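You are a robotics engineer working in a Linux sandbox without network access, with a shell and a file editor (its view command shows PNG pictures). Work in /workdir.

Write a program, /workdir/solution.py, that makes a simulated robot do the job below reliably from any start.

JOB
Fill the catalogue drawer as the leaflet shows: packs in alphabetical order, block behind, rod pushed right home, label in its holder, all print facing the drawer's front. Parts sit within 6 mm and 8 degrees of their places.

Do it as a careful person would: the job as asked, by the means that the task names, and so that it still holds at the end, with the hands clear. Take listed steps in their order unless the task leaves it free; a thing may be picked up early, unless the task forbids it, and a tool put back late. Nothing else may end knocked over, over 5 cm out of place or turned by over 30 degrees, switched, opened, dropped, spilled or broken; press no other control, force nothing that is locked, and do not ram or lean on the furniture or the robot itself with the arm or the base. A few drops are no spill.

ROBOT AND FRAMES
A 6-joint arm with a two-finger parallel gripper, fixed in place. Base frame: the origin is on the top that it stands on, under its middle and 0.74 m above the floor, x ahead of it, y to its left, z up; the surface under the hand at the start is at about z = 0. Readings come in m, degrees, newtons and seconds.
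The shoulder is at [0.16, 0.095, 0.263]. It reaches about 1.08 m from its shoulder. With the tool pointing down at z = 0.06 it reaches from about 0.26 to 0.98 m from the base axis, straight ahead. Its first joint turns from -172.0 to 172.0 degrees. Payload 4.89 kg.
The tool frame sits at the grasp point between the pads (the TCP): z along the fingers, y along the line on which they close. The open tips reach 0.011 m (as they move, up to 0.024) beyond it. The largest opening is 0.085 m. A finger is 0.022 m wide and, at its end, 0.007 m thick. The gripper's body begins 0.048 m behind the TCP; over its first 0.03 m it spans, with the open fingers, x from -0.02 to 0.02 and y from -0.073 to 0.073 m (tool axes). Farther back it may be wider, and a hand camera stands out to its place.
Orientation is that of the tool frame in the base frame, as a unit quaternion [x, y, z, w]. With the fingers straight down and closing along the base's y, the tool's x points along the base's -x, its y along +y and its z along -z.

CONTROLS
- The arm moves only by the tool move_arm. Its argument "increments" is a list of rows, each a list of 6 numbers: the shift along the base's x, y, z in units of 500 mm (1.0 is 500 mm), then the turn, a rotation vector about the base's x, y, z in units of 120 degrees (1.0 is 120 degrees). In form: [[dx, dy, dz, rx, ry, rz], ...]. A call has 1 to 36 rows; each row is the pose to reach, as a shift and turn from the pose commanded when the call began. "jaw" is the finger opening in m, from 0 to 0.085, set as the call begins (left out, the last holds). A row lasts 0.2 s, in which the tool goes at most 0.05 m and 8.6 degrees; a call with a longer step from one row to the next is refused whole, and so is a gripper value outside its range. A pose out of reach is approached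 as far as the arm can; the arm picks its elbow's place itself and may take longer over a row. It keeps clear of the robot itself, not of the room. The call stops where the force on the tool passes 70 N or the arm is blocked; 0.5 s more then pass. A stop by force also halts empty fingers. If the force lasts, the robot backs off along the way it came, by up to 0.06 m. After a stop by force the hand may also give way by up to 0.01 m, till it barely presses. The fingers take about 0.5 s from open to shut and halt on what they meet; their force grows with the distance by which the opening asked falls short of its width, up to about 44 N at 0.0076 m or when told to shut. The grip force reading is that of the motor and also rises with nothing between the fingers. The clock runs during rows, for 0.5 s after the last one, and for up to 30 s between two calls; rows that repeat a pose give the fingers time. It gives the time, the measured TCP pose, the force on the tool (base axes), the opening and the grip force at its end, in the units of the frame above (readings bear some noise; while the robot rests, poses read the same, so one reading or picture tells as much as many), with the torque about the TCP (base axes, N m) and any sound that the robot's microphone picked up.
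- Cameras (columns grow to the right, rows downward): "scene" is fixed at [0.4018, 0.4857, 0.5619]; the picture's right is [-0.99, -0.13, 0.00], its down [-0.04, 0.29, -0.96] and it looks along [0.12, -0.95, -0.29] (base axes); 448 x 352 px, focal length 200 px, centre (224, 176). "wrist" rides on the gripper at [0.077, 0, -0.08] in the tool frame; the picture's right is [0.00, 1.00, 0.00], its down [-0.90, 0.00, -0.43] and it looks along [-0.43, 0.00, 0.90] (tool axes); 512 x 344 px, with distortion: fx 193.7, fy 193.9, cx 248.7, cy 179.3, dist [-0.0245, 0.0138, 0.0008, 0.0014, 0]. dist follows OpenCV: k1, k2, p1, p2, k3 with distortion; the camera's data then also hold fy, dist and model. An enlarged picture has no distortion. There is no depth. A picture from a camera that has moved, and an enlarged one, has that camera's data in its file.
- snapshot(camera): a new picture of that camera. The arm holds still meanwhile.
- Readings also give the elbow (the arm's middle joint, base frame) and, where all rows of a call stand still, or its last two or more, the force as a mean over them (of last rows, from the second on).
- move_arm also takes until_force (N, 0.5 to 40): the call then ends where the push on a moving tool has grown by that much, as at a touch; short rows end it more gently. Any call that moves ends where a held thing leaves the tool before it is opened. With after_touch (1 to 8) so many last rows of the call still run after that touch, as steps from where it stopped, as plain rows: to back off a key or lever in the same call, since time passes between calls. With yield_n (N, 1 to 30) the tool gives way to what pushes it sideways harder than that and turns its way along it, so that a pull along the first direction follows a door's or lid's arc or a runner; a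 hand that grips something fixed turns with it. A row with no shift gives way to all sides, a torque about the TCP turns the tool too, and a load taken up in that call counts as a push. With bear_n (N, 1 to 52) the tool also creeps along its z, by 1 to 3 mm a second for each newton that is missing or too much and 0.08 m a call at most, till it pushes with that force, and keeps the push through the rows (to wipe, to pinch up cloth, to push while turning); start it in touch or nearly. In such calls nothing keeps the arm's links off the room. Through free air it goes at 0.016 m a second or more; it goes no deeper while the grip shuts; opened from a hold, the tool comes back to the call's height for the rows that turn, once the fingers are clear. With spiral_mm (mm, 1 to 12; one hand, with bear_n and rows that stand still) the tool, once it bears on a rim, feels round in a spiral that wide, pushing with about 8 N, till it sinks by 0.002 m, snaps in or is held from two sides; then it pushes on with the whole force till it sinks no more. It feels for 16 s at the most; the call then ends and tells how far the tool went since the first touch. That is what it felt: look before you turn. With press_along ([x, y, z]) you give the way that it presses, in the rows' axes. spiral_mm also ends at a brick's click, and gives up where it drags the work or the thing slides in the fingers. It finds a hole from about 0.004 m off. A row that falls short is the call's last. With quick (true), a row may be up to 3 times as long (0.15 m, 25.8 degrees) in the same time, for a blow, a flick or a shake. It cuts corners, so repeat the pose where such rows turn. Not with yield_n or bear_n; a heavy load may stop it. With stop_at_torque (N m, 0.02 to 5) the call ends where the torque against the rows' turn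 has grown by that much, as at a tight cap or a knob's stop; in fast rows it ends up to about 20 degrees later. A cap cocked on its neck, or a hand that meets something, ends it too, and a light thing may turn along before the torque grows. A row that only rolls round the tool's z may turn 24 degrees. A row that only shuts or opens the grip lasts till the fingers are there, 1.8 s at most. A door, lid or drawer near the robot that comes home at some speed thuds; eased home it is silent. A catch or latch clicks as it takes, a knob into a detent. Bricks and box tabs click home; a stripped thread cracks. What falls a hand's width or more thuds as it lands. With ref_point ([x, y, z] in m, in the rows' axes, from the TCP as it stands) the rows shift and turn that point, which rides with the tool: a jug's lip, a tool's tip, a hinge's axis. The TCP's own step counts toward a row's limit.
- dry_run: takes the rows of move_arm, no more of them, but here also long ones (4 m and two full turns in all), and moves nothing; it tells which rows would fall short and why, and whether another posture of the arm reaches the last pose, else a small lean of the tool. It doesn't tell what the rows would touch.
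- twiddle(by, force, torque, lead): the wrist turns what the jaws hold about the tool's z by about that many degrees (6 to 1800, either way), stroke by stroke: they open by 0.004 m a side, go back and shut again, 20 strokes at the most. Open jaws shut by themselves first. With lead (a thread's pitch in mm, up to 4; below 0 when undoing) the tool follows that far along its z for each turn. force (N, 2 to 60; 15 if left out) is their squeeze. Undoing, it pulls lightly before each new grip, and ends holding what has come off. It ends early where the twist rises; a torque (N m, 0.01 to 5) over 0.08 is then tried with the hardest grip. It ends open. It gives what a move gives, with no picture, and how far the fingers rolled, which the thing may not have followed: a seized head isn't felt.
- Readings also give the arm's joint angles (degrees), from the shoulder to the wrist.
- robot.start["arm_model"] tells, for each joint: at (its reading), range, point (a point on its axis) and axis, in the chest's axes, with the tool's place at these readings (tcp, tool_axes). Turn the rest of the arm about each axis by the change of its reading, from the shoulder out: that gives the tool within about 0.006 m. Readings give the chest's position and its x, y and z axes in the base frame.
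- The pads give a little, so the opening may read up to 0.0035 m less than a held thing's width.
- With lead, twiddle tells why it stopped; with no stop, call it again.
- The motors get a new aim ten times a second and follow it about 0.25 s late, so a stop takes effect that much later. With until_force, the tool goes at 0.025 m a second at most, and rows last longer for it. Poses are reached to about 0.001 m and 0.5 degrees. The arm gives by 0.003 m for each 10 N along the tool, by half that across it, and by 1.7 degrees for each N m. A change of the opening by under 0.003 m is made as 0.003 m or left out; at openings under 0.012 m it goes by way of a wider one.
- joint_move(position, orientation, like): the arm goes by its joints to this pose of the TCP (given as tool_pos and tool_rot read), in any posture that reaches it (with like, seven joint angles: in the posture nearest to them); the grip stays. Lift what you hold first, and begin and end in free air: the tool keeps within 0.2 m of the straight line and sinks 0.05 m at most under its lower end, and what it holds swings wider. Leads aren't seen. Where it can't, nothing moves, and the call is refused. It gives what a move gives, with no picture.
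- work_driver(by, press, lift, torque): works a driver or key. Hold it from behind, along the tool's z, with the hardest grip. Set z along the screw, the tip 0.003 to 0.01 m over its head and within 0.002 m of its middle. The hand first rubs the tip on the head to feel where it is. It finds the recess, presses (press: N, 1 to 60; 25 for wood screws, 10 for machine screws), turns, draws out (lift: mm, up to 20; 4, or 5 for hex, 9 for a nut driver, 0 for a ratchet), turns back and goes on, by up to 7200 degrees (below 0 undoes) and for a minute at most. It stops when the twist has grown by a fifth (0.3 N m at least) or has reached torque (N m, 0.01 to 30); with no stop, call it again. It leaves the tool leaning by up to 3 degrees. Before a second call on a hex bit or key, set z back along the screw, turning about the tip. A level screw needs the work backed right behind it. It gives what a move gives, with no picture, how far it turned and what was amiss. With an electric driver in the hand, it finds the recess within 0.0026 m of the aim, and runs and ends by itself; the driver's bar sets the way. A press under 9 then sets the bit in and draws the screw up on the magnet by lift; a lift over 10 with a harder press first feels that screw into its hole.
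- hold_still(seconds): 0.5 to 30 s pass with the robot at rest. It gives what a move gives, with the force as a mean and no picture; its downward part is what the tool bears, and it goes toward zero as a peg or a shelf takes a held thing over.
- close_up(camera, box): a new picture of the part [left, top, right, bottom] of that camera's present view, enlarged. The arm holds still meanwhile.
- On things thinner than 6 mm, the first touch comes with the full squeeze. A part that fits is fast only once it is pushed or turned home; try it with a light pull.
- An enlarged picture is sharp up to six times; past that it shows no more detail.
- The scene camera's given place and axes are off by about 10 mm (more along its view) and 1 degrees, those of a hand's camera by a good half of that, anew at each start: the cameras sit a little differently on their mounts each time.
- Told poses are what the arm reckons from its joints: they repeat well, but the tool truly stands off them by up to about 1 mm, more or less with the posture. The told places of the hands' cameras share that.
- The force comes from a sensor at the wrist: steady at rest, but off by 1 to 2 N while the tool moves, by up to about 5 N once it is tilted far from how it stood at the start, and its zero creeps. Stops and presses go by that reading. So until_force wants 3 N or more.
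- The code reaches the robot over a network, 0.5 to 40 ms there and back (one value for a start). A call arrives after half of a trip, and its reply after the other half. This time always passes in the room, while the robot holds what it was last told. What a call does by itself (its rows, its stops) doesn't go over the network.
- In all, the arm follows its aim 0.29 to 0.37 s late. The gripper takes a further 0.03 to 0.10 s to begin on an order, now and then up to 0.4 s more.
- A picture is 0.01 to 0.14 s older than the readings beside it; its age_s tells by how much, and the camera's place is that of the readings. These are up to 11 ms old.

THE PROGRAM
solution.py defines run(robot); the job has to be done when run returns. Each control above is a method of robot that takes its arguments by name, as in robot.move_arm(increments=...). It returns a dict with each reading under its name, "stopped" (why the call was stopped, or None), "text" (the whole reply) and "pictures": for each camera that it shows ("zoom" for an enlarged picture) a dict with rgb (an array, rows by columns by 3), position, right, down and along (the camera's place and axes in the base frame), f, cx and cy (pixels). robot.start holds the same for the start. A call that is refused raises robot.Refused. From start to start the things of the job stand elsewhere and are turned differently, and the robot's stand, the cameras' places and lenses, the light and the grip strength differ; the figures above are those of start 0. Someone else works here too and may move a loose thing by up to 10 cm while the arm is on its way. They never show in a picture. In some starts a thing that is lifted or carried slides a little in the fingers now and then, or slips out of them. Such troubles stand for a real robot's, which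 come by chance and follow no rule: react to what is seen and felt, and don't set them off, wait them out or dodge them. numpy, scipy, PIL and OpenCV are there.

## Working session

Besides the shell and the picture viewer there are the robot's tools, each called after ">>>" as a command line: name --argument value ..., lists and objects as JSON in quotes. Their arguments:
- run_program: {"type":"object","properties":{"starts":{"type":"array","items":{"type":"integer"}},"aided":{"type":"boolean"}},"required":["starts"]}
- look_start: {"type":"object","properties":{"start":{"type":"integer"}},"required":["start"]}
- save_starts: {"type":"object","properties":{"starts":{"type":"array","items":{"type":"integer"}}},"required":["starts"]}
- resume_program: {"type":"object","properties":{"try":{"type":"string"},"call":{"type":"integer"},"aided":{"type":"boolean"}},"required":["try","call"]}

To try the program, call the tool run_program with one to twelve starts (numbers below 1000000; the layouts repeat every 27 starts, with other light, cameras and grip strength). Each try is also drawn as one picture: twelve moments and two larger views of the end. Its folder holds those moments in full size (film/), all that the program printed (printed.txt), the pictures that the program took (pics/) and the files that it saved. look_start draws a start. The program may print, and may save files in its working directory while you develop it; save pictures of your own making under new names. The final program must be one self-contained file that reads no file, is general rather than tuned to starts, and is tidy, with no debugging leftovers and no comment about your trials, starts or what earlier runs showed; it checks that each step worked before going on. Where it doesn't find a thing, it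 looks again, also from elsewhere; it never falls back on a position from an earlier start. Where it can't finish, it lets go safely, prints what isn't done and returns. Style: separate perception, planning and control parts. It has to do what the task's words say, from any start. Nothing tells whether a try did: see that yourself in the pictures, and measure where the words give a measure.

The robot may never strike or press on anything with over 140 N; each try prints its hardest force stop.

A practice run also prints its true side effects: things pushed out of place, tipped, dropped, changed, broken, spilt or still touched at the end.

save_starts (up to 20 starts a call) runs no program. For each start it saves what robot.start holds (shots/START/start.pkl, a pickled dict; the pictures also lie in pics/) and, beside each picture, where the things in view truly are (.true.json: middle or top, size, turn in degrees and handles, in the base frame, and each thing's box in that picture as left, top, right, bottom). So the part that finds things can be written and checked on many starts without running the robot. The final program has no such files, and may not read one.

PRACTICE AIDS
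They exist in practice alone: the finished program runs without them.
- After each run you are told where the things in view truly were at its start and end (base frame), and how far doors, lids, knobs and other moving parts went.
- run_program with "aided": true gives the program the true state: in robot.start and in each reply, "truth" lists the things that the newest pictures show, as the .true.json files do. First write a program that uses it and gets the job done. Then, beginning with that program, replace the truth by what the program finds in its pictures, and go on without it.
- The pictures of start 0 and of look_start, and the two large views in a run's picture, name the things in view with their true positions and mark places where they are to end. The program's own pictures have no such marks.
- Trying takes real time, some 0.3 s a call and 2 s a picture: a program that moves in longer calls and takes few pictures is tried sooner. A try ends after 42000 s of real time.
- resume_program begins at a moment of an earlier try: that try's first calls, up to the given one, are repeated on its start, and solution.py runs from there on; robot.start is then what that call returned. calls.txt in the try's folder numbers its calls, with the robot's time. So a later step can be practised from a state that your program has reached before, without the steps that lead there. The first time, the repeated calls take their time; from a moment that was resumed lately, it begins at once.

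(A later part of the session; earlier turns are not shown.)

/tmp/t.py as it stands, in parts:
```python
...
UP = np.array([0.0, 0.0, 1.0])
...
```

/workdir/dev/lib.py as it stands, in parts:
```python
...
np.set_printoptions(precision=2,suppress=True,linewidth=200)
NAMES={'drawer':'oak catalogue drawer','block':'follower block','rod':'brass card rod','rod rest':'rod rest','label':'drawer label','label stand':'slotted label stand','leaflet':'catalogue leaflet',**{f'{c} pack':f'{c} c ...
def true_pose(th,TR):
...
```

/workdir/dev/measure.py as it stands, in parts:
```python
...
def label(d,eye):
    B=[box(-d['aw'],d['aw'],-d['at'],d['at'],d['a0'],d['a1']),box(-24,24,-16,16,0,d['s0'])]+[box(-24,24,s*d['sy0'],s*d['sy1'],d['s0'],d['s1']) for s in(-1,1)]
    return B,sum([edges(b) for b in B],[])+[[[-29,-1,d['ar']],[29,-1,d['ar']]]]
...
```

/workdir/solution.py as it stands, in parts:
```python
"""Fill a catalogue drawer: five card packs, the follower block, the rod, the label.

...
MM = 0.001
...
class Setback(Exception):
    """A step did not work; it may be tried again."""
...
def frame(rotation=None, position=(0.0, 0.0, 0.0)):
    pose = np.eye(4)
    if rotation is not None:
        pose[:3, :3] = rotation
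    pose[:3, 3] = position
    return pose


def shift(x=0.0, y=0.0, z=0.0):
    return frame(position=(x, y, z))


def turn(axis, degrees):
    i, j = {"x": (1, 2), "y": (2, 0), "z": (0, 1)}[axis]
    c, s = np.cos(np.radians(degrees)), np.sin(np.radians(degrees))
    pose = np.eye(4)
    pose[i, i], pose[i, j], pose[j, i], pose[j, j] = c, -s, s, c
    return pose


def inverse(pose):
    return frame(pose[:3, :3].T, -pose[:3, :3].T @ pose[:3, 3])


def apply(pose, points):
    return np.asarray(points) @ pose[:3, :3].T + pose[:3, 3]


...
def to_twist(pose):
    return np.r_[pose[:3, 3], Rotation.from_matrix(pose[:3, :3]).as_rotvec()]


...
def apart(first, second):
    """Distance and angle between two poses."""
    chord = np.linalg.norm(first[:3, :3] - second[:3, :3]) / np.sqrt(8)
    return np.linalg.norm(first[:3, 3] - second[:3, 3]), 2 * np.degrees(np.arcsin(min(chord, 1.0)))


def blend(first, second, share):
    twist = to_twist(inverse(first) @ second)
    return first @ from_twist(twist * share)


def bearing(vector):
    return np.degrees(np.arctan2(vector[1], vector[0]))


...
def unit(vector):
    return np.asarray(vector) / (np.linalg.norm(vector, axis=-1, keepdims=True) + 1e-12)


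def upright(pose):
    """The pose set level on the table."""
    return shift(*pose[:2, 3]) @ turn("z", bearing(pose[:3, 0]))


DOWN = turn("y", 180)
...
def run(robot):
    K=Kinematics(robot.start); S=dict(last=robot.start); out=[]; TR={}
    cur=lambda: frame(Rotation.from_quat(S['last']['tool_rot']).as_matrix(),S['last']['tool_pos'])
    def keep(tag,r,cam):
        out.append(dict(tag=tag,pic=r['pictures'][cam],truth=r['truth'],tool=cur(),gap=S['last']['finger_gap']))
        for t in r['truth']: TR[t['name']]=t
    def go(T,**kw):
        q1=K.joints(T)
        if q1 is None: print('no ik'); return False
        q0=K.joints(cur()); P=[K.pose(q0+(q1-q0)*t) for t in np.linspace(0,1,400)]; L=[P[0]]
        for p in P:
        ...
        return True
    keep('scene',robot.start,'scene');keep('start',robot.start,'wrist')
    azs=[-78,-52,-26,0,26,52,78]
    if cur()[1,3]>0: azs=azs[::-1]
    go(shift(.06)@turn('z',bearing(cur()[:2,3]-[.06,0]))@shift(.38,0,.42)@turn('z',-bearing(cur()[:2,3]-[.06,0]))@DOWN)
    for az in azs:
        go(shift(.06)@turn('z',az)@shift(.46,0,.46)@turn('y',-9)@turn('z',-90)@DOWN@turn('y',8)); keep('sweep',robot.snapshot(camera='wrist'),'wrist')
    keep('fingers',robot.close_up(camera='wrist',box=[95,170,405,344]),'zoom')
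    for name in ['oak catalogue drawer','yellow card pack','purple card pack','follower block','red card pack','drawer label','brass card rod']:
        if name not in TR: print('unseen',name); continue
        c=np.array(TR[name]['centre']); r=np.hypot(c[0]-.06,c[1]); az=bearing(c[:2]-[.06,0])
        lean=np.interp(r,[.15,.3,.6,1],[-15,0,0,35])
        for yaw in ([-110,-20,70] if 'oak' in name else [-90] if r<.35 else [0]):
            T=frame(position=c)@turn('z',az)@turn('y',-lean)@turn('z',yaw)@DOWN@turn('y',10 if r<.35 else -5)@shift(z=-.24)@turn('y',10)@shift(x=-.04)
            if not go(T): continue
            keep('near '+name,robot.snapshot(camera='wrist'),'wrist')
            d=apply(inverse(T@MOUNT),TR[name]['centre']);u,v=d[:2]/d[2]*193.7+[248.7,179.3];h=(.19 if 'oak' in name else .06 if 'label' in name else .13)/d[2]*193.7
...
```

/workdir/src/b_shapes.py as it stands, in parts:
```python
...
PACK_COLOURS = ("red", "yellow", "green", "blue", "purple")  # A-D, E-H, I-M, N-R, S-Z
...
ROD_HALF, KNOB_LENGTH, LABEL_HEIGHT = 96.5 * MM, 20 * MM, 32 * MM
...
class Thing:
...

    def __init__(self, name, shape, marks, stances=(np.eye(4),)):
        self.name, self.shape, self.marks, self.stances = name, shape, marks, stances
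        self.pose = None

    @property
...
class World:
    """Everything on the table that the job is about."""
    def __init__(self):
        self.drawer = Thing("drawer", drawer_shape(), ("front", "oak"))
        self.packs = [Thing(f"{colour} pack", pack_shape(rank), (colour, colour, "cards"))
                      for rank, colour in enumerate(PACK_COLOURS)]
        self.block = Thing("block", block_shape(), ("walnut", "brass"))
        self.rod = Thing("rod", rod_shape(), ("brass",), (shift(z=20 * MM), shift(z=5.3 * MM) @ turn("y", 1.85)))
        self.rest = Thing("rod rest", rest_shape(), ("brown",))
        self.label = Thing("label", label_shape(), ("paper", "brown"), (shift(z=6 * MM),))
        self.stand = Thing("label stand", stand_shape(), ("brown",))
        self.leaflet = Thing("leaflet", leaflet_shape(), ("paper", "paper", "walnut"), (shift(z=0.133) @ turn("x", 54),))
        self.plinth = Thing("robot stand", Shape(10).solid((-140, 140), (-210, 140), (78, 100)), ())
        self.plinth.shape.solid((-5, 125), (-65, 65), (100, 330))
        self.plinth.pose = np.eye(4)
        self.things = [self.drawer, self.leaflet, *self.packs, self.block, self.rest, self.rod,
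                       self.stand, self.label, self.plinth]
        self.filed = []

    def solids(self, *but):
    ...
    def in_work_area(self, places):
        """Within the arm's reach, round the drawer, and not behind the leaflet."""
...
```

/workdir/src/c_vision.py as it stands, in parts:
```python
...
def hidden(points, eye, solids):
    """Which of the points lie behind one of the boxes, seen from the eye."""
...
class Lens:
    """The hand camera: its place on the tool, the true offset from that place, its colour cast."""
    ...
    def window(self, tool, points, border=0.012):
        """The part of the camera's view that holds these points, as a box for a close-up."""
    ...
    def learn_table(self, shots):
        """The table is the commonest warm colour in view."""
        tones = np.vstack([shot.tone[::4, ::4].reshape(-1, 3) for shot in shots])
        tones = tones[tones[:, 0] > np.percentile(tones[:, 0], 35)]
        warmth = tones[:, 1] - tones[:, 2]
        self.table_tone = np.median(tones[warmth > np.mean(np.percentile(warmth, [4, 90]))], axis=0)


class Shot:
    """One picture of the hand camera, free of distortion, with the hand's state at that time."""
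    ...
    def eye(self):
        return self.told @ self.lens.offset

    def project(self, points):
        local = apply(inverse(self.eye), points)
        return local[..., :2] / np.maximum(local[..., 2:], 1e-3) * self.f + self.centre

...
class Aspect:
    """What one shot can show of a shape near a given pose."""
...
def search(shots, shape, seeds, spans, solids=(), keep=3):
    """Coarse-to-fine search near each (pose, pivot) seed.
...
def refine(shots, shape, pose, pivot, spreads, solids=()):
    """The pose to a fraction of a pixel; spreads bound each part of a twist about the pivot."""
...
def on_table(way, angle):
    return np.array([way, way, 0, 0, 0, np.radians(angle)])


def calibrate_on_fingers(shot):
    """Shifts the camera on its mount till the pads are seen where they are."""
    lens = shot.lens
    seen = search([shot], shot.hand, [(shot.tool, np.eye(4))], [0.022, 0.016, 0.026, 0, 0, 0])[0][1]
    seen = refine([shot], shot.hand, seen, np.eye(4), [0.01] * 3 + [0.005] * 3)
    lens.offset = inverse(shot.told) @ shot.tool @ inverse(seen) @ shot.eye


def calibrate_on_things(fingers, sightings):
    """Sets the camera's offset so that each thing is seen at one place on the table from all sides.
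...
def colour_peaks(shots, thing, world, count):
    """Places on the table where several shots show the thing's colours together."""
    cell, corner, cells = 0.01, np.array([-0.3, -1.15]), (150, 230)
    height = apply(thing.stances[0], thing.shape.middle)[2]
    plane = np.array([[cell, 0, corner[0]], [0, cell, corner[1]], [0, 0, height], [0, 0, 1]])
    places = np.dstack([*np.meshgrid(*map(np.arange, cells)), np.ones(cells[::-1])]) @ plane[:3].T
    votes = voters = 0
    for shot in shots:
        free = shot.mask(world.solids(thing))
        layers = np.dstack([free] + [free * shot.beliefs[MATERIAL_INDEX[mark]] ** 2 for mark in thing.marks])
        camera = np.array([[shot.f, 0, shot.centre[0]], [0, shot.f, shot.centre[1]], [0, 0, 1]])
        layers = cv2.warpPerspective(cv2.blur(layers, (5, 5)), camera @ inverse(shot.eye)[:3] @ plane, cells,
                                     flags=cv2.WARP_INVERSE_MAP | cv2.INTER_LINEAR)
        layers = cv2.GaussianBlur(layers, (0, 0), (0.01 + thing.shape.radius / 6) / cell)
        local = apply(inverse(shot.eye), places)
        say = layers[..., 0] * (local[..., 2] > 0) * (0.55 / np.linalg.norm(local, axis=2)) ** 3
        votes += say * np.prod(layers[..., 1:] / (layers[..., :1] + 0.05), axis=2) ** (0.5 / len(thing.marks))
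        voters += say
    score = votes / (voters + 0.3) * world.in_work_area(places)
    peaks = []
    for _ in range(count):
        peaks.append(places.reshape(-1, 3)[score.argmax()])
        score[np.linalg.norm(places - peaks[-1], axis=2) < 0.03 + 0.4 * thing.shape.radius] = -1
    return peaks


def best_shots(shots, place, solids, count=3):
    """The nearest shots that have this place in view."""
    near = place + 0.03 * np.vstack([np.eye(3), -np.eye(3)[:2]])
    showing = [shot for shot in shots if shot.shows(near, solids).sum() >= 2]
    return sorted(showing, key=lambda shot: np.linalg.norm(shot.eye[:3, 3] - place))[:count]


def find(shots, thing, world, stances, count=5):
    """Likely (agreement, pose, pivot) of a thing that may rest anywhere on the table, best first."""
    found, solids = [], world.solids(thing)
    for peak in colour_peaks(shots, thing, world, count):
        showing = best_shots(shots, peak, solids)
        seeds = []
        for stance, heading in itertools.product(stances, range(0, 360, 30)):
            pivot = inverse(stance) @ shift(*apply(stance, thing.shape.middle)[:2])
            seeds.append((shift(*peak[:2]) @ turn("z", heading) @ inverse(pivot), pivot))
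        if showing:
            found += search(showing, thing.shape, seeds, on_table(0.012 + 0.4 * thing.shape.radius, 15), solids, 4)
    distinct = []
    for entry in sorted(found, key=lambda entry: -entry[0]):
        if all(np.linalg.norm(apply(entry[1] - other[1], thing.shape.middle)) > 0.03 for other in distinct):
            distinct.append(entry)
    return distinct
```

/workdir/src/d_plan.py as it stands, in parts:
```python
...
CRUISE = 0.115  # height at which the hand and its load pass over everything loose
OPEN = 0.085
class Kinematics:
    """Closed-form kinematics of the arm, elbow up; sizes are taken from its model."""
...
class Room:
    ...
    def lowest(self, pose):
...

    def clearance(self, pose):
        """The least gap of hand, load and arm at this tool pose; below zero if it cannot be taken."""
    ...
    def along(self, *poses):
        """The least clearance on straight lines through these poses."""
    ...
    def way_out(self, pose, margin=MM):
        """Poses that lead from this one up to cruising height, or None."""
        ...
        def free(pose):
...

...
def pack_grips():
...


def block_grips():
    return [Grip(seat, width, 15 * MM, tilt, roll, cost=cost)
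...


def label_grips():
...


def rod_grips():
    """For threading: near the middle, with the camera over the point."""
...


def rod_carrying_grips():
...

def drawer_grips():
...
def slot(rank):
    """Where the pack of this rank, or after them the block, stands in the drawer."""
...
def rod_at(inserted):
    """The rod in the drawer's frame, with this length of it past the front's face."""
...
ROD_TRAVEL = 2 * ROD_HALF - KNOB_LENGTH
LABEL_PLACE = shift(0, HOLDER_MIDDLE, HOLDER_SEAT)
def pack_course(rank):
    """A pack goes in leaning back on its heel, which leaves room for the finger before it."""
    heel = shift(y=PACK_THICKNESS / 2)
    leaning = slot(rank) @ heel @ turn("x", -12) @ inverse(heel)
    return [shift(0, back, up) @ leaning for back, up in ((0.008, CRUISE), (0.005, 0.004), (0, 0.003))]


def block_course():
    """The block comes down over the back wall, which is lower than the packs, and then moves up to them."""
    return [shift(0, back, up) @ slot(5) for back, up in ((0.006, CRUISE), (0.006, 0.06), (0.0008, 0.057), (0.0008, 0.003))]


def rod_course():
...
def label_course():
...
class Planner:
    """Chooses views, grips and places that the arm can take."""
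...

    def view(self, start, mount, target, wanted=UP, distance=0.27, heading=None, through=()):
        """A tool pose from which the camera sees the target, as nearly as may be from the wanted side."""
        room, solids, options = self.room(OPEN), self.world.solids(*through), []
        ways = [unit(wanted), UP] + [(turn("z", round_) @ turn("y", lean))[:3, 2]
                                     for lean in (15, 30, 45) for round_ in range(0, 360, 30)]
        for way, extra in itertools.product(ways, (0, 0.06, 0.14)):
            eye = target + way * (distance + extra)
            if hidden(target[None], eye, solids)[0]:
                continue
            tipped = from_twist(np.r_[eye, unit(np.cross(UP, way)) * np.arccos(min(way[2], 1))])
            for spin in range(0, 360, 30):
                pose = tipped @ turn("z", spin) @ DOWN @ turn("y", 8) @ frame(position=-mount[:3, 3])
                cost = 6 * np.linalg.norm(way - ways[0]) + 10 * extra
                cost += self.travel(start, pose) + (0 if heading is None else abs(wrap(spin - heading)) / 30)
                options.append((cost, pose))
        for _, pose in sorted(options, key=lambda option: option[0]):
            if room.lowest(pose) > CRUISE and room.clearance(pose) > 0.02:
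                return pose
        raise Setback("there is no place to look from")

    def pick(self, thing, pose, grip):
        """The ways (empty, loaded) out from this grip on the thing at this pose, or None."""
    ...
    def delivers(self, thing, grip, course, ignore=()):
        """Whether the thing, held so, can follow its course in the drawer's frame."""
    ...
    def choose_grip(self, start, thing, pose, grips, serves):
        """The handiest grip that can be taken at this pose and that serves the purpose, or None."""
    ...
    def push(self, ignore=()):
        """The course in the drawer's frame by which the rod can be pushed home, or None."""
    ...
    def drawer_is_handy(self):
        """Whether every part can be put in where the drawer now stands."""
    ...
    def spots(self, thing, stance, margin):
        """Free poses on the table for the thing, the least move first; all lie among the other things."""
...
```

```bash
cd /workdir && python - <<'E'
s=open('src/c_vision.py').read()
s=s[:s.index('def find(')]
s+='''def level_pivot(shape, pose):
    """A frame on the shape, at its middle, whose z points up when the shape has this pose."""
    return inverse(pose) @ shift(*apply(pose, shape.middle)) @ turn("z", bearing(pose[:3, 0]))


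def search_round(shots, shape, place, stances, solids):
    """Searches all headings of a shape that rests near this place."""
    seeds = []
    for stance, heading in itertools.product(stances, range(0, 360, 30)):
        pose = shift(*place[:2]) @ turn("z", heading) @ shift(*-apply(stance, shape.middle)[:2]) @ stance
        seeds.append((pose, level_pivot(shape, pose)))
    return search(shots, shape, seeds, on_table(0.012 + 0.4 * shape.radius, 15), solids, keep=3 + len(stances))


def find(shots, thing, world, stances, count=5):
    """Likely poses of a thing that may rest anywhere on the table, the likeliest first."""
    found, solids = [], world.solids(thing)
    for peak in colour_peaks(shots, thing, world, count):
        showing = best_shots(shots, peak, solids)
        found += search_round(showing, thing.shape, peak, stances, solids) if showing else []
    poses = []
    for _, pose, _ in sorted(found, key=lambda entry: -entry[0]):
        if world.is_plausible(thing, pose) and all(
                np.linalg.norm(apply(pose - other, thing.shape.middle)) > 0.04 for other in poses):
            poses.append(pose)
    return poses


def stripe_shows(shot, pose):
    """Whether the label's face that is turned to the camera has the red stripe of the printed side."""
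    side = np.sign(apply(inverse(pose), shot.eye[:3, 3])[1])
    grid = np.array([[(x, side, z) for x in range(-24, 25, 3)] for z in np.arange(24, 33, 0.5)]) * MM
    redness = cv2.remap(shot.tone[..., 1], np.float32(shot.project(apply(pose, grid))), None, cv2.INTER_LINEAR)
    return np.median(redness.max(0)) - shot.lens.table_tone[1] > 0.35
'''
s=s.replace("(layers[..., :1] + 0.05), axis=2) **","(layers[..., :1] + 0.05), axis=2).clip(0) **")
open('src/c_vision.py','w').write(s)
s=open('src/b_shapes.py').read()
s+='''
    def is_plausible(self, thing, pose):
        """The leaflet faces the drawer; all else lies in the work area."""
        if thing is self.leaflet:
            return apply(inverse(upright(pose)), self.drawer.middle)[1] < -0.1
        return self.in_work_area(apply(pose, thing.shape.middle))
'''
open('src/b_shapes.py','w').write(s)
E
cat > src/e_control.py <<'E'


# ============================================================================
# Control
# ============================================================================

class Arm:
    """Sends the robot its moves, and keeps the pose last commanded and the last readings."""

    def __init__(self, robot, planner):
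        self.robot, self.planner = robot, planner
        self.read(robot.start)
        self.aim = self.pose
        self.held = self.in_hand = self.grip = None

    def read(self, reply):
        self.pose = frame(Rotation.from_quat(reply["tool_rot"]).as_matrix(), reply["tool_pos"])
        self.gap, self.force = reply["finger_gap"], np.array(reply["force"])

    def send(self, rows, **options):
        """One call of the robot. Returns why it was stopped, or None."""
        back = self.aim[:3, :3].T
        reply = self.robot.move_arm(increments=[
            [*((row[:3, 3] - self.aim[:3, 3]) / 0.5).tolist(),
             *(Rotation.from_matrix(row[:3, :3] @ back).as_rotvec(degrees=True) / 120).tolist()] for row in rows],
            **options)
        self.read(reply)
        if reply["stopped"]:
            passed = [blend(first, second, share) for first, second in zip([self.aim, *rows], rows)
                      for share in np.linspace(0, 1, 12)]
            self.aim = min(passed, key=lambda pose: apart(pose, self.pose)[0])
        else:
            self.aim = rows[-1]
        distance, angle = apart(self.aim, self.pose)
        if distance > 3 * MM or angle > 2:
            self.aim = self.pose
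            return reply["stopped"] or "the arm fell short"
        return reply["stopped"]

    def follow(self, poses, speed=0.22, **options):
        """Moves through the poses, starting and ending gently. Returns why it was stopped, or None."""
        poses = [self.aim, *poses]
        lengths = np.array([apart(*pair) for pair in zip(poses, poses[1:])]) / (0.2 * speed, 7.5)
        clock = np.r_[0, np.cumsum(lengths.max(1) + 1e-9)]
        calls = int(max(clock[-1] / 32, lengths[:, 1].sum() / 21)) + 1
        count = int(np.ceil(clock[-1] / calls)) + 2
        paces = np.minimum(np.minimum(np.arange(1, count + 1), np.arange(count, 0, -1)), 3)
        for call in range(calls):
            places = np.interp((call + np.cumsum(paces) / paces.sum()) * clock[-1] / calls, clock, range(len(poses)))
            rows = [blend(poses[int(place)], poses[min(int(place) + 1, len(poses) - 1)], place % 1) for place in places]
            stopped = self.send(rows, **options)
            if self.held and self.gap < min(0.6 * self.grip.width, self.held_gap - 0.5 * self.grip.width + 1e-4):
                self.held.pose, name = self.pose @ self.in_hand, self.held.name
                self.held = None
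                raise Setback(f"the {name} slipped out of the fingers")
            if stopped:
                return stopped
        return None

    def move(self, poses, speed=0.22, **options):
        stopped = self.follow(poses, speed, **options)
        if stopped:
            raise Setback(stopped)

    def feel(self, poses, force=5, speed=0.025):
        """Moves slowly. Returns whether something was touched on the way."""
        return bool(self.follow(poses, speed, until_force=force))

    def set_jaw(self, opening):
        self.send([self.aim] * 3, jaw=float(np.clip(opening, 0, OPEN)))

    def room(self):
        return self.planner.room(self.gap, self.held, self.in_hand)

    def rise(self):
        """Up to cruising height."""
        room = self.room()
        lack = CRUISE - room.lowest(self.aim)
        if lack > 0.004:
            margin = min(room.clearance(self.aim), 0) - 2 * MM
            self.move(room.way_out(self.aim, margin) or [shift(z=lack) @ self.aim], 0.1)

    def go(self, pose):
        """By a free way to a pose at cruising height."""
        self.rise()
        route = self.room().route(self.aim, pose)
        if route is None:
            raise Setback("the arm finds no free way")
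        self.move(route)
        if len(route) > 6:
            self.aim = blend(self.aim, self.pose, 0.25)

    def settle(self, pose, point, backing):
        """Brings a point of the tool frame closely to its place, coming from the backing side each time."""
        aim = pose
        for _ in range(5):
            self.move([frame(position=backing) @ aim, aim], 0.02)
            miss = apply(pose, point) - apply(self.pose, point)
            miss -= unit(backing) * (miss @ unit(backing))
            if np.linalg.norm(miss) < 0.3 * MM:
                break
            aim = frame(position=0.9 * miss) @ aim


class Scout:
    """Points the hand camera at things and keeps their poses in the world up to date."""

    def __init__(self, robot, world, planner, arm):
        self.robot, self.world, self.planner, self.arm = robot, world, planner, arm
        self.lens = Lens(robot.start["pictures"]["wrist"], arm.pose)
        self.wide = []

    def shoot(self, points=None):
        """The camera's whole view, or a close-up that holds these points."""
        if points is None:
            picture = self.robot.snapshot(camera="wrist")["pictures"]["wrist"]
        else:
            box = self.lens.window(self.arm.pose, points)
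            picture = self.robot.close_up(camera="wrist", box=box)["pictures"]["zoom"]
        shot = Shot(picture, self.lens, self.arm.pose, self.arm.gap)
        self.lens.mounts.append(inverse(shot.tool) @ shot.told)
        return shot

    def face(self, thing, pose, **wishes):
        """A close-up of the thing, thought to have this pose, from a place chosen for it."""
        if self.arm.gap < OPEN - 0.005:
            self.arm.rise()
            self.arm.set_jaw(OPEN)
        target = apply(pose, thing.shape.middle)
        target[2] = max(target[2], 0.025)
        self.arm.go(self.planner.view(self.arm.aim, self.lens.mount, target, through=self.world.with_(thing), **wishes))
        return self.shoot(apply(pose, thing.shape.corners))

    def sweep(self, offset=0):
        """Wide pictures of the whole table."""
        headings = np.arange(-78, 79 - offset, 26) + offset
        self.wide = []
        for heading in headings[::-1] if self.arm.pose[1, 3] > 0 else headings:
            self.arm.go(self.planner.lookout(heading))
            self.wide.append(self.shoot())

    def survey(self):
        """Calibrates the camera and finds everything."""
        world = self.world
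        self.sweep()
        self.lens.learn_table(self.wide)
        self.fingers = self.shoot(apply(self.arm.pose, [(0, y, z) for y in (-0.062, 0.062) for z in (-0.02, 0.012)]))
        calibrate_on_fingers(self.fingers)
        for thing in (world.drawer, world.leaflet, *world.packs, world.block):
            thing.pose = next(iter(find(self.wide, thing, world, thing.stances)), None)
        self.locate(world.drawer)
        self.calibrate()
        for thing in (world.rest, world.rod, world.stand, world.label):
            self.seek(thing)

    def calibrate(self):
        drawer = self.world.drawer
        heading = bearing(-self.arm.pose[:3, 0])
        shots = [self.face(drawer, drawer.pose, heading=heading + spin, distance=distance)
                 for spin, distance in ((0, 0.21), (100, 0.4), (180, 0.21), (280, 0.4))]
        drawer.pose, = calibrate_on_things(self.fingers, [(drawer.shape, drawer.pose, self.world.solids(drawer), shots)])

    def accept(self, thing, shot, found):
        """Takes the best of the found poses for the thing's own, if the shot bears it out."""
        score, pose, pivot = found[0]
        if score < thing.enough:
            return False
        spreads = [0.003, 0.003, 0.0001, 0.0005, 0.0005, 0.03]
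        thing.pose = refine([shot], thing.shape, pose, pivot, spreads, self.world.solids(thing))
        return True

    def track(self, thing, shot=None):
        """Looks from here whether the thing is still about where it was; if so, updates its pose."""
        shot = shot or self.shoot(apply(thing.pose, thing.shape.corners))
        pivot = level_pivot(thing.shape, thing.pose)
        seeds = [(thing.pose @ pivot @ turn("z", half) @ inverse(pivot), pivot) for half in thing.half_turns]
        return self.accept(thing, shot, search([shot], thing.shape, seeds, on_table(0.014, 8), self.world.solids(thing)))

    def seek(self, thing, stances=None):
        """Looks closely at each place where the wide pictures may show the thing."""
        world, stances = self.world, stances or thing.stances
        thing.pose = None
        likely = find(self.wide, thing, world, stances)[:4]
        if thing.holder and thing.holder.pose is not None:
            likely.insert(0, thing.holder.pose @ thing.stances[0])
        for pose in likely:
            shot = self.face(thing, pose)
            found = search_round([shot], thing.shape, apply(pose, thing.shape.middle), stances, world.solids(thing))
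            if self.accept(thing, shot, found):
                return True
        return False

    def locate(self, thing):
        """Finds the thing: where it was, else nearby, else anywhere on the table."""
        if thing.pose is not None:
            if self.track(thing, self.face(thing, thing.pose)):
                return
            self.wide = [self.shoot()]
        for offset in (13, 0, None):
            if self.seek(thing, thing.stances + thing.fallen):
                return
            if offset is not None:
                self.sweep(offset)
        raise Setback(f"the {thing.name} is not to be found")

    def check_hand(self):
        """Measures how the held thing sits between the pads."""
        arm, thing = self.arm, self.arm.held
        pose, pivot = arm.pose @ arm.in_hand, inverse(arm.in_hand) @ shift(z=0.018)
        points = apply(arm.in_hand, thing.shape.points)
        shot = self.shoot(apply(arm.pose, points[points[:, 0] > -0.02]))
        score, pose, _ = search([shot], thing.shape, [(pose, pivot)], [0.008, 0, 0.008, 0, 0.15, 0])[0]
        pose = refine([shot], thing.shape, pose, pivot, [0.002, 0.0005, 0.002, 0.005, 0.02, 0.005])
        arm.in_hand = inverse(arm.pose) @ pose
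E
python - <<'E'
s=open('/workdir/src/b_shapes.py').read()
s=s.replace('''    def __init__(self, name, shape, marks, stances=(np.eye(4),)):
        self.name, self.shape, self.marks, self.stances = name, shape, marks, stances
        self.pose = None
''','''    def __init__(self, name, shape, marks, stances=(np.eye(4),), fallen=(), half_turns=(0,), enough=0.4):
        self.name, self.shape, self.marks, self.stances, self.fallen = name, shape, marks, stances, fallen
        self.half_turns, self.enough = half_turns, enough
        self.pose = self.holder = None
''').replace('(colour, colour, "cards"))','(colour, colour, "cards"), half_turns=(0, 180))').replace('''        self.filed = []
''','''        self.rod.holder, self.label.holder = self.rest, self.stand
        self.filed = []

    def with_(self, thing):
        """The thing and those that it lies in or holds."""
        for group in ([self.drawer, *self.filed], [self.rod, self.rest], [self.label, self.stand]):
            if thing in group:
                return group
        return [thing]
''')
open('/workdir/src/b_shapes.py','w').write(s)
s=open('/workdir/src/d_plan.py').read()
s=s.replace('''    def view(self''','''    def lookout(self, heading):
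        """A high pose from which the camera overlooks the table in this direction."""
        return (shift(*self.kinematics.shoulder[:2]) @ turn("z", heading) @ shift(0.46, 0, 0.46)
                @ turn("y", -9) @ turn("z", -90) @ DOWN @ turn("y", 8))

    def view(self''')
open('/workdir/src/d_plan.py','w').write(s)
E
cat > dev/hooks.py <<'E'


# ---- development hooks
import pickle,time,sys
np.set_printoptions(precision=2,suppress=True,linewidth=200)
NAMES={'drawer':'oak catalogue drawer','block':'follower block','rod':'brass card rod','rod rest':'rod rest','label':'drawer label','label stand':'slotted label stand','leaflet':'catalogue leaflet',**{f'{c} pack':f'{c} card pack' for c in PACK_COLOURS}}
DEV=dict(n=0,calls=0,truth={},log=None,clock=0)
def tw(P): x=to_twist(P);return np.r_[x[:3]*1000,np.degrees(x[3:])]
def log(*a):
    if DEV['log'] is None: DEV['log']=open('log.txt','w')
    print(f"[{DEV['calls']} {DEV['clock']:.0f}]",*a,file=DEV['log'],flush=True)
def tr(name):
    t=DEV['truth'].get(NAMES[name]);return '' if t is None else f"T{np.array(t['centre'])*1000} y{t['yaw']} t{t['tilt']}"
def draw(shot,items,tag,solids=()):
    im=cv2.resize(np.clip(shot.rgb,0,255).astype('u1'),None,fx=2,fy=2,interpolation=cv2.INTER_CUBIC)
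    for shape,pose in items:
        a=Aspect(shot,shape,pose,solids)
        for u in (shot.project(apply(pose,a.points))+.5)*2-.5: cv2.circle(im,tuple(np.round(u*16).astype(int)),14,(0,255,0),-1,cv2.LINE_AA,4)
    cv2.imwrite(f"v{DEV['calls']:03d}_{tag.replace(' ','_')}.jpg",im[...,::-1])
class Spy:
    def __init__(s,r):
        s.r=r;s.start=r.start;s.Refused=r.Refused
        for t in r.start.get('truth') or []: DEV['truth'][t['name']]=t
    def __getattr__(s,n):
        def f(**k):
            r=getattr(s.r,n)(**k);DEV['calls']+=1;DEV['clock']=r.get('clock',DEV['clock']);DEV['reply']=r
            for t in r.get('truth') or []: DEV['truth'][t['name']]=t
            if r.get('stopped'): log('STOP',r['stopped'],r.get('force'),r.get('tool_pos'),r.get('finger_gap'))
            for l in r['text'].split('\n'):
                if any(w in l.lower() for w in('sound','heard','thud','click')): log('SOUND',l)
            return r
        return f
def wrap_(cls,name,after=None,before=None):
    old=getattr(cls,name)
    def f(s,*a,**k):
        b=before(s,*a,**k) if before else None
        r=old(s,*a,**k)
        if after: after(s,r,b,*a,**k)
        return r
    setattr(cls,name,f)
def _shot(s,r,b,*a,**k):
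    DEV['shot']=r;p=list(DEV['reply']['pictures'].values())[0]
    pickle.dump(dict(pic=p,tool=r.tool,gap=s.arm.gap,offset=s.lens.offset,tone=s.lens.table_tone,poses={t.name:t.pose for t in s.world.things},in_hand=s.arm.in_hand,held=s.arm.held and s.arm.held.name,truth=DEV['reply'].get('truth')),open(f"s{DEV['calls']:03d}.pkl",'wb'))
wrap_(Scout,'shoot',_shot)
def _acc(s,r,b,thing,shot,found):
    P=thing.pose if r else found[0][1]
    log('accept' if r else 'REJECT',thing.name,np.array([f[0] for f in found]),apply(P,thing.shape.middle)*1000,round(bearing(P[:3,0]),1),tr(thing.name));draw(shot,[(thing.shape,P)],thing.name+('' if r else '_no'),s.world.solids(thing))
wrap_(Scout,'accept',_acc)
def _hand(s,r,b,*a):
    log('hand',s.arm.held.name,tw(inverse(b)@s.arm.in_hand),'gap',s.arm.gap,'F',s.arm.force,apply(s.arm.pose@s.arm.in_hand,s.arm.held.shape.middle)*1000,tr(s.arm.held.name));draw(DEV['shot'],[(s.arm.held.shape,s.arm.pose@s.arm.in_hand)],'hand')
wrap_(Scout,'check_hand',_hand,lambda s,*a:s.arm.in_hand)
_si=Setback.__init__
def _sb(s,*a): _si(s,*a);log('SETBACK',*a)
Setback.__init__=_sb
E
cat > dev/x_drawer.py <<'E'
def run(robot):
    robot=Spy(robot)
    W=World();P=Planner(W,Kinematics(robot.start));A=Arm(robot,P);S=Scout(robot,W,P,A)
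    S.survey()
    for t in W.things[:-1]: log(t.name,None if t.pose is None else (t.middle*1000,round(bearing(t.pose[:3,0]))),tr(t.name))
    log('handy',P.drawer_is_handy())
    d=W.drawer;old=d.pose
    g=P.choose_grip(A.aim,d,d.pose,drawer_grips(),lambda g:True)
    for spot in P.spots(d,np.eye(4),.02):
        d.pose=spot;ok=P.drawer_is_handy();d.pose=old
        if ok and apart(spot,old)[1]>40 and P.pick(d,spot,g): break
    log('spot',apart(spot,old))
    e,l=P.pick(d,d.pose,g)
    A.go(e[-1]);S.track(d);e,l=P.pick(d,d.pose,g);A.set_jaw(g.opening);A.feel(e[::-1]+[d.pose@g.approach]);log(A.force);A.set_jaw(0)
    A.held,A.grip,A.in_hand,A.held_gap=d,g,inverse(g.hold),A.gap
    A.move(l,.08);S.check_hand()
    e,l=P.pick(d,spot,g);A.go(l[-1]);A.feel(l[::-1]+[spot@g.hold]);log(A.force);A.held=None;A.set_jaw(g.opening);d.pose=spot;A.move(e,.08);S.locate(d)
E
cat > dev/build.sh <<'E'
#!/bin/bash
# build.sh [extra files]: no argument gives the clean program
cd /workdir; cat src/[a-z]_*.py "$@" > solution.py; python -c "import ast;ast.parse(open('solution.py').read())"
E
chmod +x dev/build.sh; dev/build.sh dev/hooks.py dev/x_drawer.py
```

```text
(no output)
```

>>> run_program --starts '[4]' --aided true

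```text
start 4: the program ran to its end; ended at 98 s after 48 calls; force stops 0; side effects: none; picture: runs/010_start4/film.png
truly, at the start (base frame, m): oak catalogue drawer middle [0.178, 0.38, 0.048], turned 82.0 degrees; red card pack middle [0.35, 0.226, 0.046], turned -60.0 degrees; yellow card pack middle [0.156, 0.778, 0.046], turned 119.0 degrees; green card pack middle [0.327, 0.681, 0.046], turned -89.0 degrees; blue card pack middle [0.048, 0.563, 0.046], turned -139.0 degrees; purple card pack middle [0.376, 0.702, 0.046], turned -95.0 degrees; follower block middle [0.254, 0.609, 0.048], turned -65.0 degrees; brass card rod middle [0.217, 0.135, 0.02], turned -12.0 degrees; drawer label middle [0.328, 0.104, 0.022], turned -87.0 degrees
truly, at the end (base frame, m): oak catalogue drawer middle [0.177, 0.381, 0.048], turned 37.0 degrees; red card pack middle [0.35, 0.226, 0.046], turned -60.0 degrees; yellow card pack middle [0.156, 0.778, 0.046], turned 119.0 degrees; green card pack middle [0.327, 0.681, 0.046], turned -89.0 degrees; blue card pack middle [0.048, 0.563, 0.046], turned -139.0 degrees; purple card pack middle [0.376, 0.702, 0.046], turned -95.0 degrees; follower block middle [0.254, 0.609, 0.048], turned -65.0 degrees; brass card rod middle [0.217, 0.135, 0.02], turned -12.0 degrees; drawer label middle [0.328, 0.104, 0.022], turned -87.0 degrees; rod rest middle [0.216, 0.135, 0.012], turned -102.0 degrees; catalogue leaflet middle [0.551, 0.428, 0.133], turned -82.0 degrees; slotted label stand middle [0.328, 0.104, 0.007], turned -87.0 degrees
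```

```bash
cd /workdir; cat runs/010_start4/log.txt; ls runs/010_start4; tail -5 runs/010_start4/calls.txt | cut -c1-250
```

```text
[17 32] accept drawer [0.59] [176.88 379.6   48.66] 82.2 T[178. 380.  48.] y82.0 t0
[28 58] accept rod rest [0.59 0.59 0.58 0.58] [216.57 135.23  11.41] 78.1 T[216. 135.  12.] y-102.0 t0
[30 62] accept rod [0.7  0.63 0.61 0.43 0.43] [215.31 129.77   5.31] 78.3 T[217. 135.  20.] y-12.0 t0
[32 66] accept label stand [0.68 0.68 0.29 0.29] [328.13 103.5    6.36] -87.2 T[328. 104.   7.] y-87.0 t0
[34 69] accept label [0.55 0.55 0.15 0.13] [328.04 103.48  22.02] 92.8 T[328. 104.  22.] y-87.0 t0
[34 69] drawer (array([177.7 , 380.39,  48.88]), 82) T[178. 380.  48.] y82.0 t0
[34 69] leaflet (array([614.59, 430.01,  85.98]), -82) T[551. 428. 133.] y-82.0 t0
[34 69] red pack (array([348.21, 225.53,  46.  ]), -60) T[350. 226.  46.] y-60.0 t0
[34 69] yellow pack (array([153.78, 776.43,  46.  ]), 120) T[156. 778.  46.] y119.0 t0
[34 69] green pack (array([324.34, 678.76,  46.  ]), -88) T[327. 681.  46.] y-89.0 t0
[34 69] blue pack (array([ 46.93, 560.98,  46.  ]), -139) T[ 48. 563.  46.] y-139.0 t0
[34 69] purple pack (array([374.42, 700.85,  46.  ]), -95) T[376. 702.  46.] y-95.0 t0
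[34 69] block (array([252.62, 608.4 ,  47.8 ]), 113) T[254. 609.  48.] y-65.0 t0
[34 69] rod rest (array([216.57, 135.23,  11.41]), 78) T[216. 135.  12.] y-102.0 t0
[34 69] rod (array([215.31, 129.77,   5.31]), 78) T[217. 135.  20.] y-12.0 t0
[34 69] label stand (array([328.13, 103.5 ,   6.36]), -87) T[328. 104.   7.] y-87.0 t0
[34 69] label (array([328.04, 103.48,  22.02]), 93) T[328. 104.  22.] y-87.0 t0
[34 69] handy False
[34 69] spot (np.float64(0.059474467185167745), np.float64(45.00001578517132))
[36 72] accept drawer [0.57] [177.91 380.17  48.72] 82.0 T[178. 380.  48.] y82.0 t0
[38 77] [0.  0.4 0.5]
[41 81] hand drawer [-1.22 -0.71 -0.19 -0.52  0.34 -0.23] gap 0.0181 F [ 0.3  0.3 -4.7] [178.06 378.71 167.22] T[178. 379. 167.] y82.0 t1
[43 91] [ 0.2 -0.6 -2.3]
[48 98] accept drawer [0.68] [177.16 380.76  48.23] 37.1 T[177. 381.  48.] y37.0 t0
calls.txt
film
film.png
log.txt
pics
printed.txt
s002.pkl
s004.pkl
s006.pkl
s008.pkl
s010.pkl
s012.pkl
s014.pkl
s015.pkl
s017.pkl
s019.pkl
s021.pkl
s023.pkl
s025.pkl
s028.pkl
s030.pkl
s032.pkl
s034.pkl
s036.pkl
s041.pkl
s048.pkl
solution.py
v017_drawer.jpg
v028_rod_rest.jpg
v030_rod.jpg
v032_label_stand.jpg
v034_label.jpg
v036_drawer.jpg
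v041_hand.jpg
v048_drawer.jpg
44 92.2 s move_arm
45 94.0 s move_arm
46 95.7 s move_arm
47 98.0 s move_arm
48 98.0 s close_up
```

```bash
cd /workdir && python - <<'E'
s=open('src/e_control.py').read()
s=s.replace('''        self.read(robot.start)
        self.aim = self.pose
        self.held = self.in_hand = self.grip = None
''','''        self.held = self.in_hand = self.grip = None
        self.read(robot.start)
        self.aim = self.pose
''').replace('''np.array(reply["force"])
''','''np.array(reply["force"])
        if self.held:
            self.held.pose = self.pose @ self.in_hand
''').replace('''            if self.held and self.gap < min(0.6 * self.grip.width, self.held_gap - 0.5 * self.grip.width + 1e-4):
                self.held.pose, name = self.pose @ self.in_hand, self.held.name
                self.held = None
''','''            if self.held and self.gap < 0.45 * self.grip.width:
                name, self.held = self.held.name, None
''')
s=s.replace('''        if self.arm.gap < OPEN - 0.005:
            self.arm.rise()
            self.arm.set_jaw(OPEN)
''','''        self.arm.spread()
''').replace('''    def go(self, pose):''','''    def spread(self):
        """Opens empty fingers fully, clear of the table, so that they leave the view free."""
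        if not self.held and self.gap < OPEN - 0.005:
            self.rise()
            self.set_jaw(OPEN)

    def go(self, pose):''')
s=s.replace('''        self.arm.go(self.planner.view(self.arm.aim, self.lens.mount, target, through=self.world.with_(thing), **wishes))
''','''        screens = self.world.solids(self.arm.held, *self.world.with_(thing))
        self.arm.go(self.planner.view(self.arm.room(), self.arm.aim, self.lens.mount, target, screens, **wishes))
''')
s=s.replace('''        score, pose, pivot = found[0]
        if score < thing.enough:
            return False
''','''        found = [entry for entry in found if entry[0] > thing.enough and self.world.is_plausible(thing, entry[1])]
        if not found:
            return False
        _, pose, pivot = found[0]
''')
s+='''        thing.pose = pose

    def check_print(self):
        """Sets the label's pose so that its printed side is where it is seen."""
        label = self.world.label
        for side in (-1, 1):
            shot = self.face(label, label.pose, wanted=label.pose[:3, :3] @ (0, side * 0.55, 1), distance=0.25)
            eye = unit(apply(inverse(label.pose), shot.eye[:3, 3]))
            if not self.track(label, shot):
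                break
            if abs(eye[1]) > 0.12 and stripe_shows(shot, label.pose):
                label.pose = label.pose @ turn("z", 180 * (eye[1] > 0))
                return
        raise Setback("the label's print is not to be seen")

    def in_drawer(self, thing, place, spans, wanted):
        """Where the thing is against its place in the drawer, as a pose, or None if it is not near there."""
        drawer = self.world.drawer
        whole = self.face(drawer, drawer.pose, wanted=drawer.pose[:3, :3] @ wanted, focus=apply(place, thing.shape.middle))
        thing.pose = drawer.pose @ place
        if not self.track(drawer, whole):
            raise Setback("the drawer has been moved")
        expected, solids = drawer.pose @ place, self.world.solids(thing)
        shot = self.shoot(apply(expected, thing.shape.corners))
        pivot = level_pivot(thing.shape, expected)
        seeds = [(expected @ turn("z", half), level_pivot(thing.shape, expected @ turn("z", half))) for half in thing.half_turns]
        score, pose, pivot = search([shot], thing.shape, seeds, spans, solids)[0]
        pose = refine([shot], thing.shape, pose, pivot, np.array(spans) / 3 + 1e-4, solids)
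        log('in_drawer', thing.name, round(score, 2), tw(inverse(expected) @ pose), tr(thing.name), tr('drawer')); draw(shot, [(thing.shape, pose)], 'in', solids)
        if score < 0.3:
            return None
        thing.pose = pose
        return inverse(expected) @ pose
'''
s=s.replace('def face(self, thing, pose, **wishes):','def face(self, thing, pose, focus=None, **wishes):').replace('target = apply(pose, thing.shape.middle)\n','target = apply(pose, thing.shape.middle if focus is None else focus)\n')
s=s.replace('''        thing.pose = refine([shot], thing.shape, pose, pivot, spreads, self.world.solids(thing))
''','''        self.world.put(thing, refine([shot], thing.shape, pose, pivot, spreads, self.world.solids(thing)))
''')
open('src/e_control.py','w').write(s)
s=open('src/d_plan.py').read()
s=s.replace('def view(self, start, mount, target, wanted=UP, distance=0.27, heading=None, through=()):','def view(self, room, start, mount, target, screens, wanted=UP, distance=0.27, heading=None):').replace('room, solids, options = self.room(OPEN), self.world.solids(*through), []','options = []').replace('hidden(target[None], eye, solids)','hidden(target[None], eye, screens)')
s=s.replace('(0.005, 0.004), (0, 0.003))','(0.005, 0.003), (0, 0.003), (0, 0.001))').replace('(0.0008, 0.003))','(0.0008, 0.001))')
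open('src/d_plan.py','w').write(s)
s=open('src/b_shapes.py').read()
s=s.replace('''    def with_(''','''    def put(self, thing, pose):
        """Notes a new pose; the drawer takes its contents along."""
        if thing is self.drawer:
            for part in self.filed:
                part.pose = pose @ inverse(thing.pose) @ part.pose
        thing.pose = pose

    def with_(''')
s=s.replace('''        return self.in_work_area(apply(pose, thing.shape.middle))
''','''        points, buried = apply(pose, thing.shape.points), 0
        for other, boxes in self.solids(thing, *self.filed):
            local = apply(inverse(other), points)[:, None]
            buried += ((local > boxes[:, 0]) & (local < boxes[:, 1])).all(2).any(1).mean()
        return buried < 0.2 and self.in_work_area(apply(pose, thing.shape.middle))
''').replace('"""The leaflet faces the drawer; all else lies in the work area."""','"""The leaflet faces the drawer; all else lies in the work area, and not inside something."""')
open('src/b_shapes.py','w').write(s)
E
cat > src/f_job.py <<'E'


# ============================================================================
# The job
# ============================================================================

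class Job:
    def __init__(self, robot):
        self.world = World()
        self.planner = Planner(self.world, Kinematics(robot.start))
        self.arm = Arm(robot, self.planner)
        self.scout = Scout(robot, self.world, self.planner, self.arm)

    # Handling

    def take(self, thing, grips, serves):
        """Picks the thing up. Returns False if none of the grips that serve can be taken."""
        arm, planner = self.arm, self.planner
        for _ in range(4):
            grip = planner.choose_grip(arm.aim, thing, thing.pose, grips, serves)
            if grip is None:
                return False
            planned = thing.pose
            arm.spread()
            arm.go(planner.pick(thing, planned, grip)[0][-1])
            if not self.scout.track(thing):
                raise Setback(f"the {thing.name} has been moved")
            ways = planner.pick(thing, thing.pose, grip)
            if ways and apart(planned, thing.pose)[1] < 20:
                break
        else:
            raise Setback(f"the {thing.name} cannot be reached")
        empty, loaded = ways
        arm.move(empty[-1:], jaw=grip.opening)
        if arm.feel([*empty[::-1], thing.pose @ grip.approach]):
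            raise Setback(f"the fingers met something on the way to the {thing.name}")
        arm.set_jaw(0)
        log('gripped', thing.name, arm.gap, arm.force)
        if not max(0.45 * grip.width, grip.width - 4 * MM) < arm.gap < grip.width + 4 * MM:
            arm.set_jaw(grip.opening)
            raise Setback(f"the fingers missed the {thing.name}")
        arm.held, arm.grip, arm.in_hand = thing, grip, inverse(grip.hold)
        arm.move(loaded, 0.08)
        return True

    def let_go(self, opening):
        self.arm.held = None
        self.arm.set_jaw(opening)

    def set_down(self, spot):
        arm, thing = self.arm, self.arm.held
        empty, loaded = self.planner.pick(thing, spot, arm.grip)
        arm.go(loaded[-1])
        self.scout.check_hand()
        arm.feel([*loaded[::-1], spot @ inverse(arm.in_hand)])
        self.let_go(arm.grip.opening)
        self.world.put(thing, spot)
        arm.move(empty, 0.08)

    def relocate(self, thing, stance, grips, suits):
        """Carries the thing to the nearest free spot that suits."""
        planner = self.planner
        takeable = [grip for grip in sorted(grips, key=lambda grip: grip.cost) if planner.pick(thing, thing.pose, grip)][:6]
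        for spot in planner.spots(thing, stance, 0.02) if takeable else ():
            if suits(spot) and self.take(thing, takeable, lambda grip: planner.pick(thing, spot, grip)):
                return self.set_down(spot)
        raise Setback(f"the {thing.name} cannot be brought to a better place")

    def bring(self, thing, grips, course):
        """Holds the thing over the start of its course; returns the tool poses for the course."""
        arm, drawer = self.arm, self.world.drawer
        serves = lambda grip: self.planner.delivers(thing, grip, course)
        if arm.held is not thing and not self.take(thing, grips, serves):
            self.relocate(thing, thing.stances[-1], rod_carrying_grips(), lambda spot: self.planner.choose_grip(arm.aim, thing, spot, [g for g in grips if g.cost<0.1], serves))
            self.take(thing, grips, serves)
        arm.go(drawer.pose @ course[0] @ inverse(arm.in_hand))
        return self.line_up(course)

    def line_up(self, course):
        drawer = self.world.drawer
        self.scout.check_hand()
        if not self.scout.track(drawer):
            raise Setback("the drawer has been moved")
        return [drawer.pose @ step @ inverse(self.arm.in_hand) for step in course]

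    # Steps

    def make_drawer_handy(self):
        drawer = self.world.drawer

        def suits(spot):
            before = drawer.pose
            self.world.put(drawer, spot)
            handy = self.planner.drawer_is_handy()
            self.world.put(drawer, before)
            return handy

        if not suits(drawer.pose):
            self.relocate(drawer, np.eye(4), drawer_grips(), suits)

    def stand_in_drawer(self, thing, grips, course, place):
        arm = self.arm
        poses = self.bring(thing, grips, course)
        if arm.feel(poses) and apart(arm.pose, poses[-1])[0] > 4 * MM:
            raise Setback(f"the {thing.name} met something on its way in")
        log('placed', arm.force, apart(arm.pose, poses[-1]))
        self.let_go(arm.grip.width + 4 * MM)
        thing.pose = self.world.drawer.pose @ place
        arm.move([arm.aim @ shift(z=-0.035)], 0.03)
        self.scout.in_drawer(thing, place, [0.004, 0.008, 0.003, 0, 0, 0.06], UP)
        self.world.filed.append(thing)

    def thread_rod(self):
        arm, rod, drawer = self.arm, self.world.rod, self.world.drawer
        course = rod_course()
        if arm.feel(self.bring(rod, rod_grips(), course)[:2]):
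            raise Setback("the rod met something before the drawer")
        poses = self.line_up(course)
        arm.settle(poses[2], apply(arm.in_hand, (ROD_HALF, 0, 0)), -4 * MM * drawer.pose[:3, 1])
        log('settled', tw(inverse(drawer.pose @ course[2]) @ rod.pose))
        if arm.feel([frame(position=poses[3][:3, 3] - poses[2][:3, 3]) @ arm.aim], 4, 0.008):
            raise Setback("the rod does not go in")
        log('threaded', tw(inverse(drawer.pose @ course[3]) @ rod.pose), arm.force)
        self.let_go(0.012)
        arm.move([shift(z=0.03) @ arm.aim @ shift(x=-0.01)], 0.03)
        self.scout.in_drawer(rod, course[3], [0.01, 0.003, 0.004, 0, 0.06, 0.04], (0.5, -0.3, 1))

    def push_rod(self):
        arm, rod, drawer = self.arm, self.world.rod, self.world.drawer
        poses = [drawer.pose @ step for step in self.planner.push()]
        way = self.planner.room(0, ignore=[rod]).way_out(poses[0])
        arm.go(way[-1])
        self.scout.track(drawer)
        poses = [drawer.pose @ step for step in self.planner.push()]
        arm.set_jaw(0)
        arm.feel([*way[::-1], poses[0]])
        log('push', arm.feel(poses[1:], 4), arm.force)
        for _ in range(5):
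            log('home', arm.feel([frame(position=0.0015 * drawer.pose[:3, 1]) @ arm.aim], 5, 0.004), arm.force)
        arm.move([frame(position=-0.015 * drawer.pose[:3, 1]) @ arm.aim], 0.03)
        rod.pose = drawer.pose @ rod_at(ROD_TRAVEL)
        self.scout.in_drawer(rod, rod_at(ROD_TRAVEL), [0.01, 0.002, 0, 0, 0, 0], (0.7, -0.7, 1))
        self.world.filed.append(rod)

    def insert_label(self):
        arm, label, drawer = self.arm, self.world.label, self.world.drawer
        course = label_course()
        self.scout.check_print()
        arm.feel(self.bring(label, label_grips(), course)[:2])
        poses = self.line_up(course)
        arm.settle(poses[1], arm.in_hand[:3, 3], 3 * MM * UP)
        log('settled', tw(inverse(drawer.pose @ course[1]) @ label.pose))
        if arm.feel([frame(position=poses[2][:3, 3] - poses[1][:3, 3]) @ arm.aim], 3, 0.005):
            raise Setback("the label does not go in")
        log('inserted', tw(inverse(drawer.pose @ course[2]) @ label.pose), arm.force)
        self.let_go(0.012)
        arm.move([shift(z=0.02) @ arm.aim], 0.03)
        self.scout.in_drawer(label, LABEL_PLACE, [0.002, 0, 0.012, 0, 0.05, 0], (0, -0.7, 1))
        self.world.filed.append(label)

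    def run(self):
        world = self.world
        self.scout.survey()
        self.make_drawer_handy()
        for rank, pack in enumerate(world.packs):
            self.stand_in_drawer(pack, pack_grips(), pack_course(rank), slot(rank))
        self.stand_in_drawer(world.block, block_grips(), block_course(), slot(5))
        self.thread_rod()
        self.push_rod()
        self.insert_label()


def run(robot):
    Job(robot).run()
E
cat > dev/x_main.py <<'E'
_run=run
def run(robot):
    t0=time.time()
    try: _run(Spy(robot))
    finally: log('END real',round(time.time()-t0),'cpu',round(time.process_time()))
E
dev/build.sh dev/hooks.py dev/x_main.py
```

```text
(no output)
```

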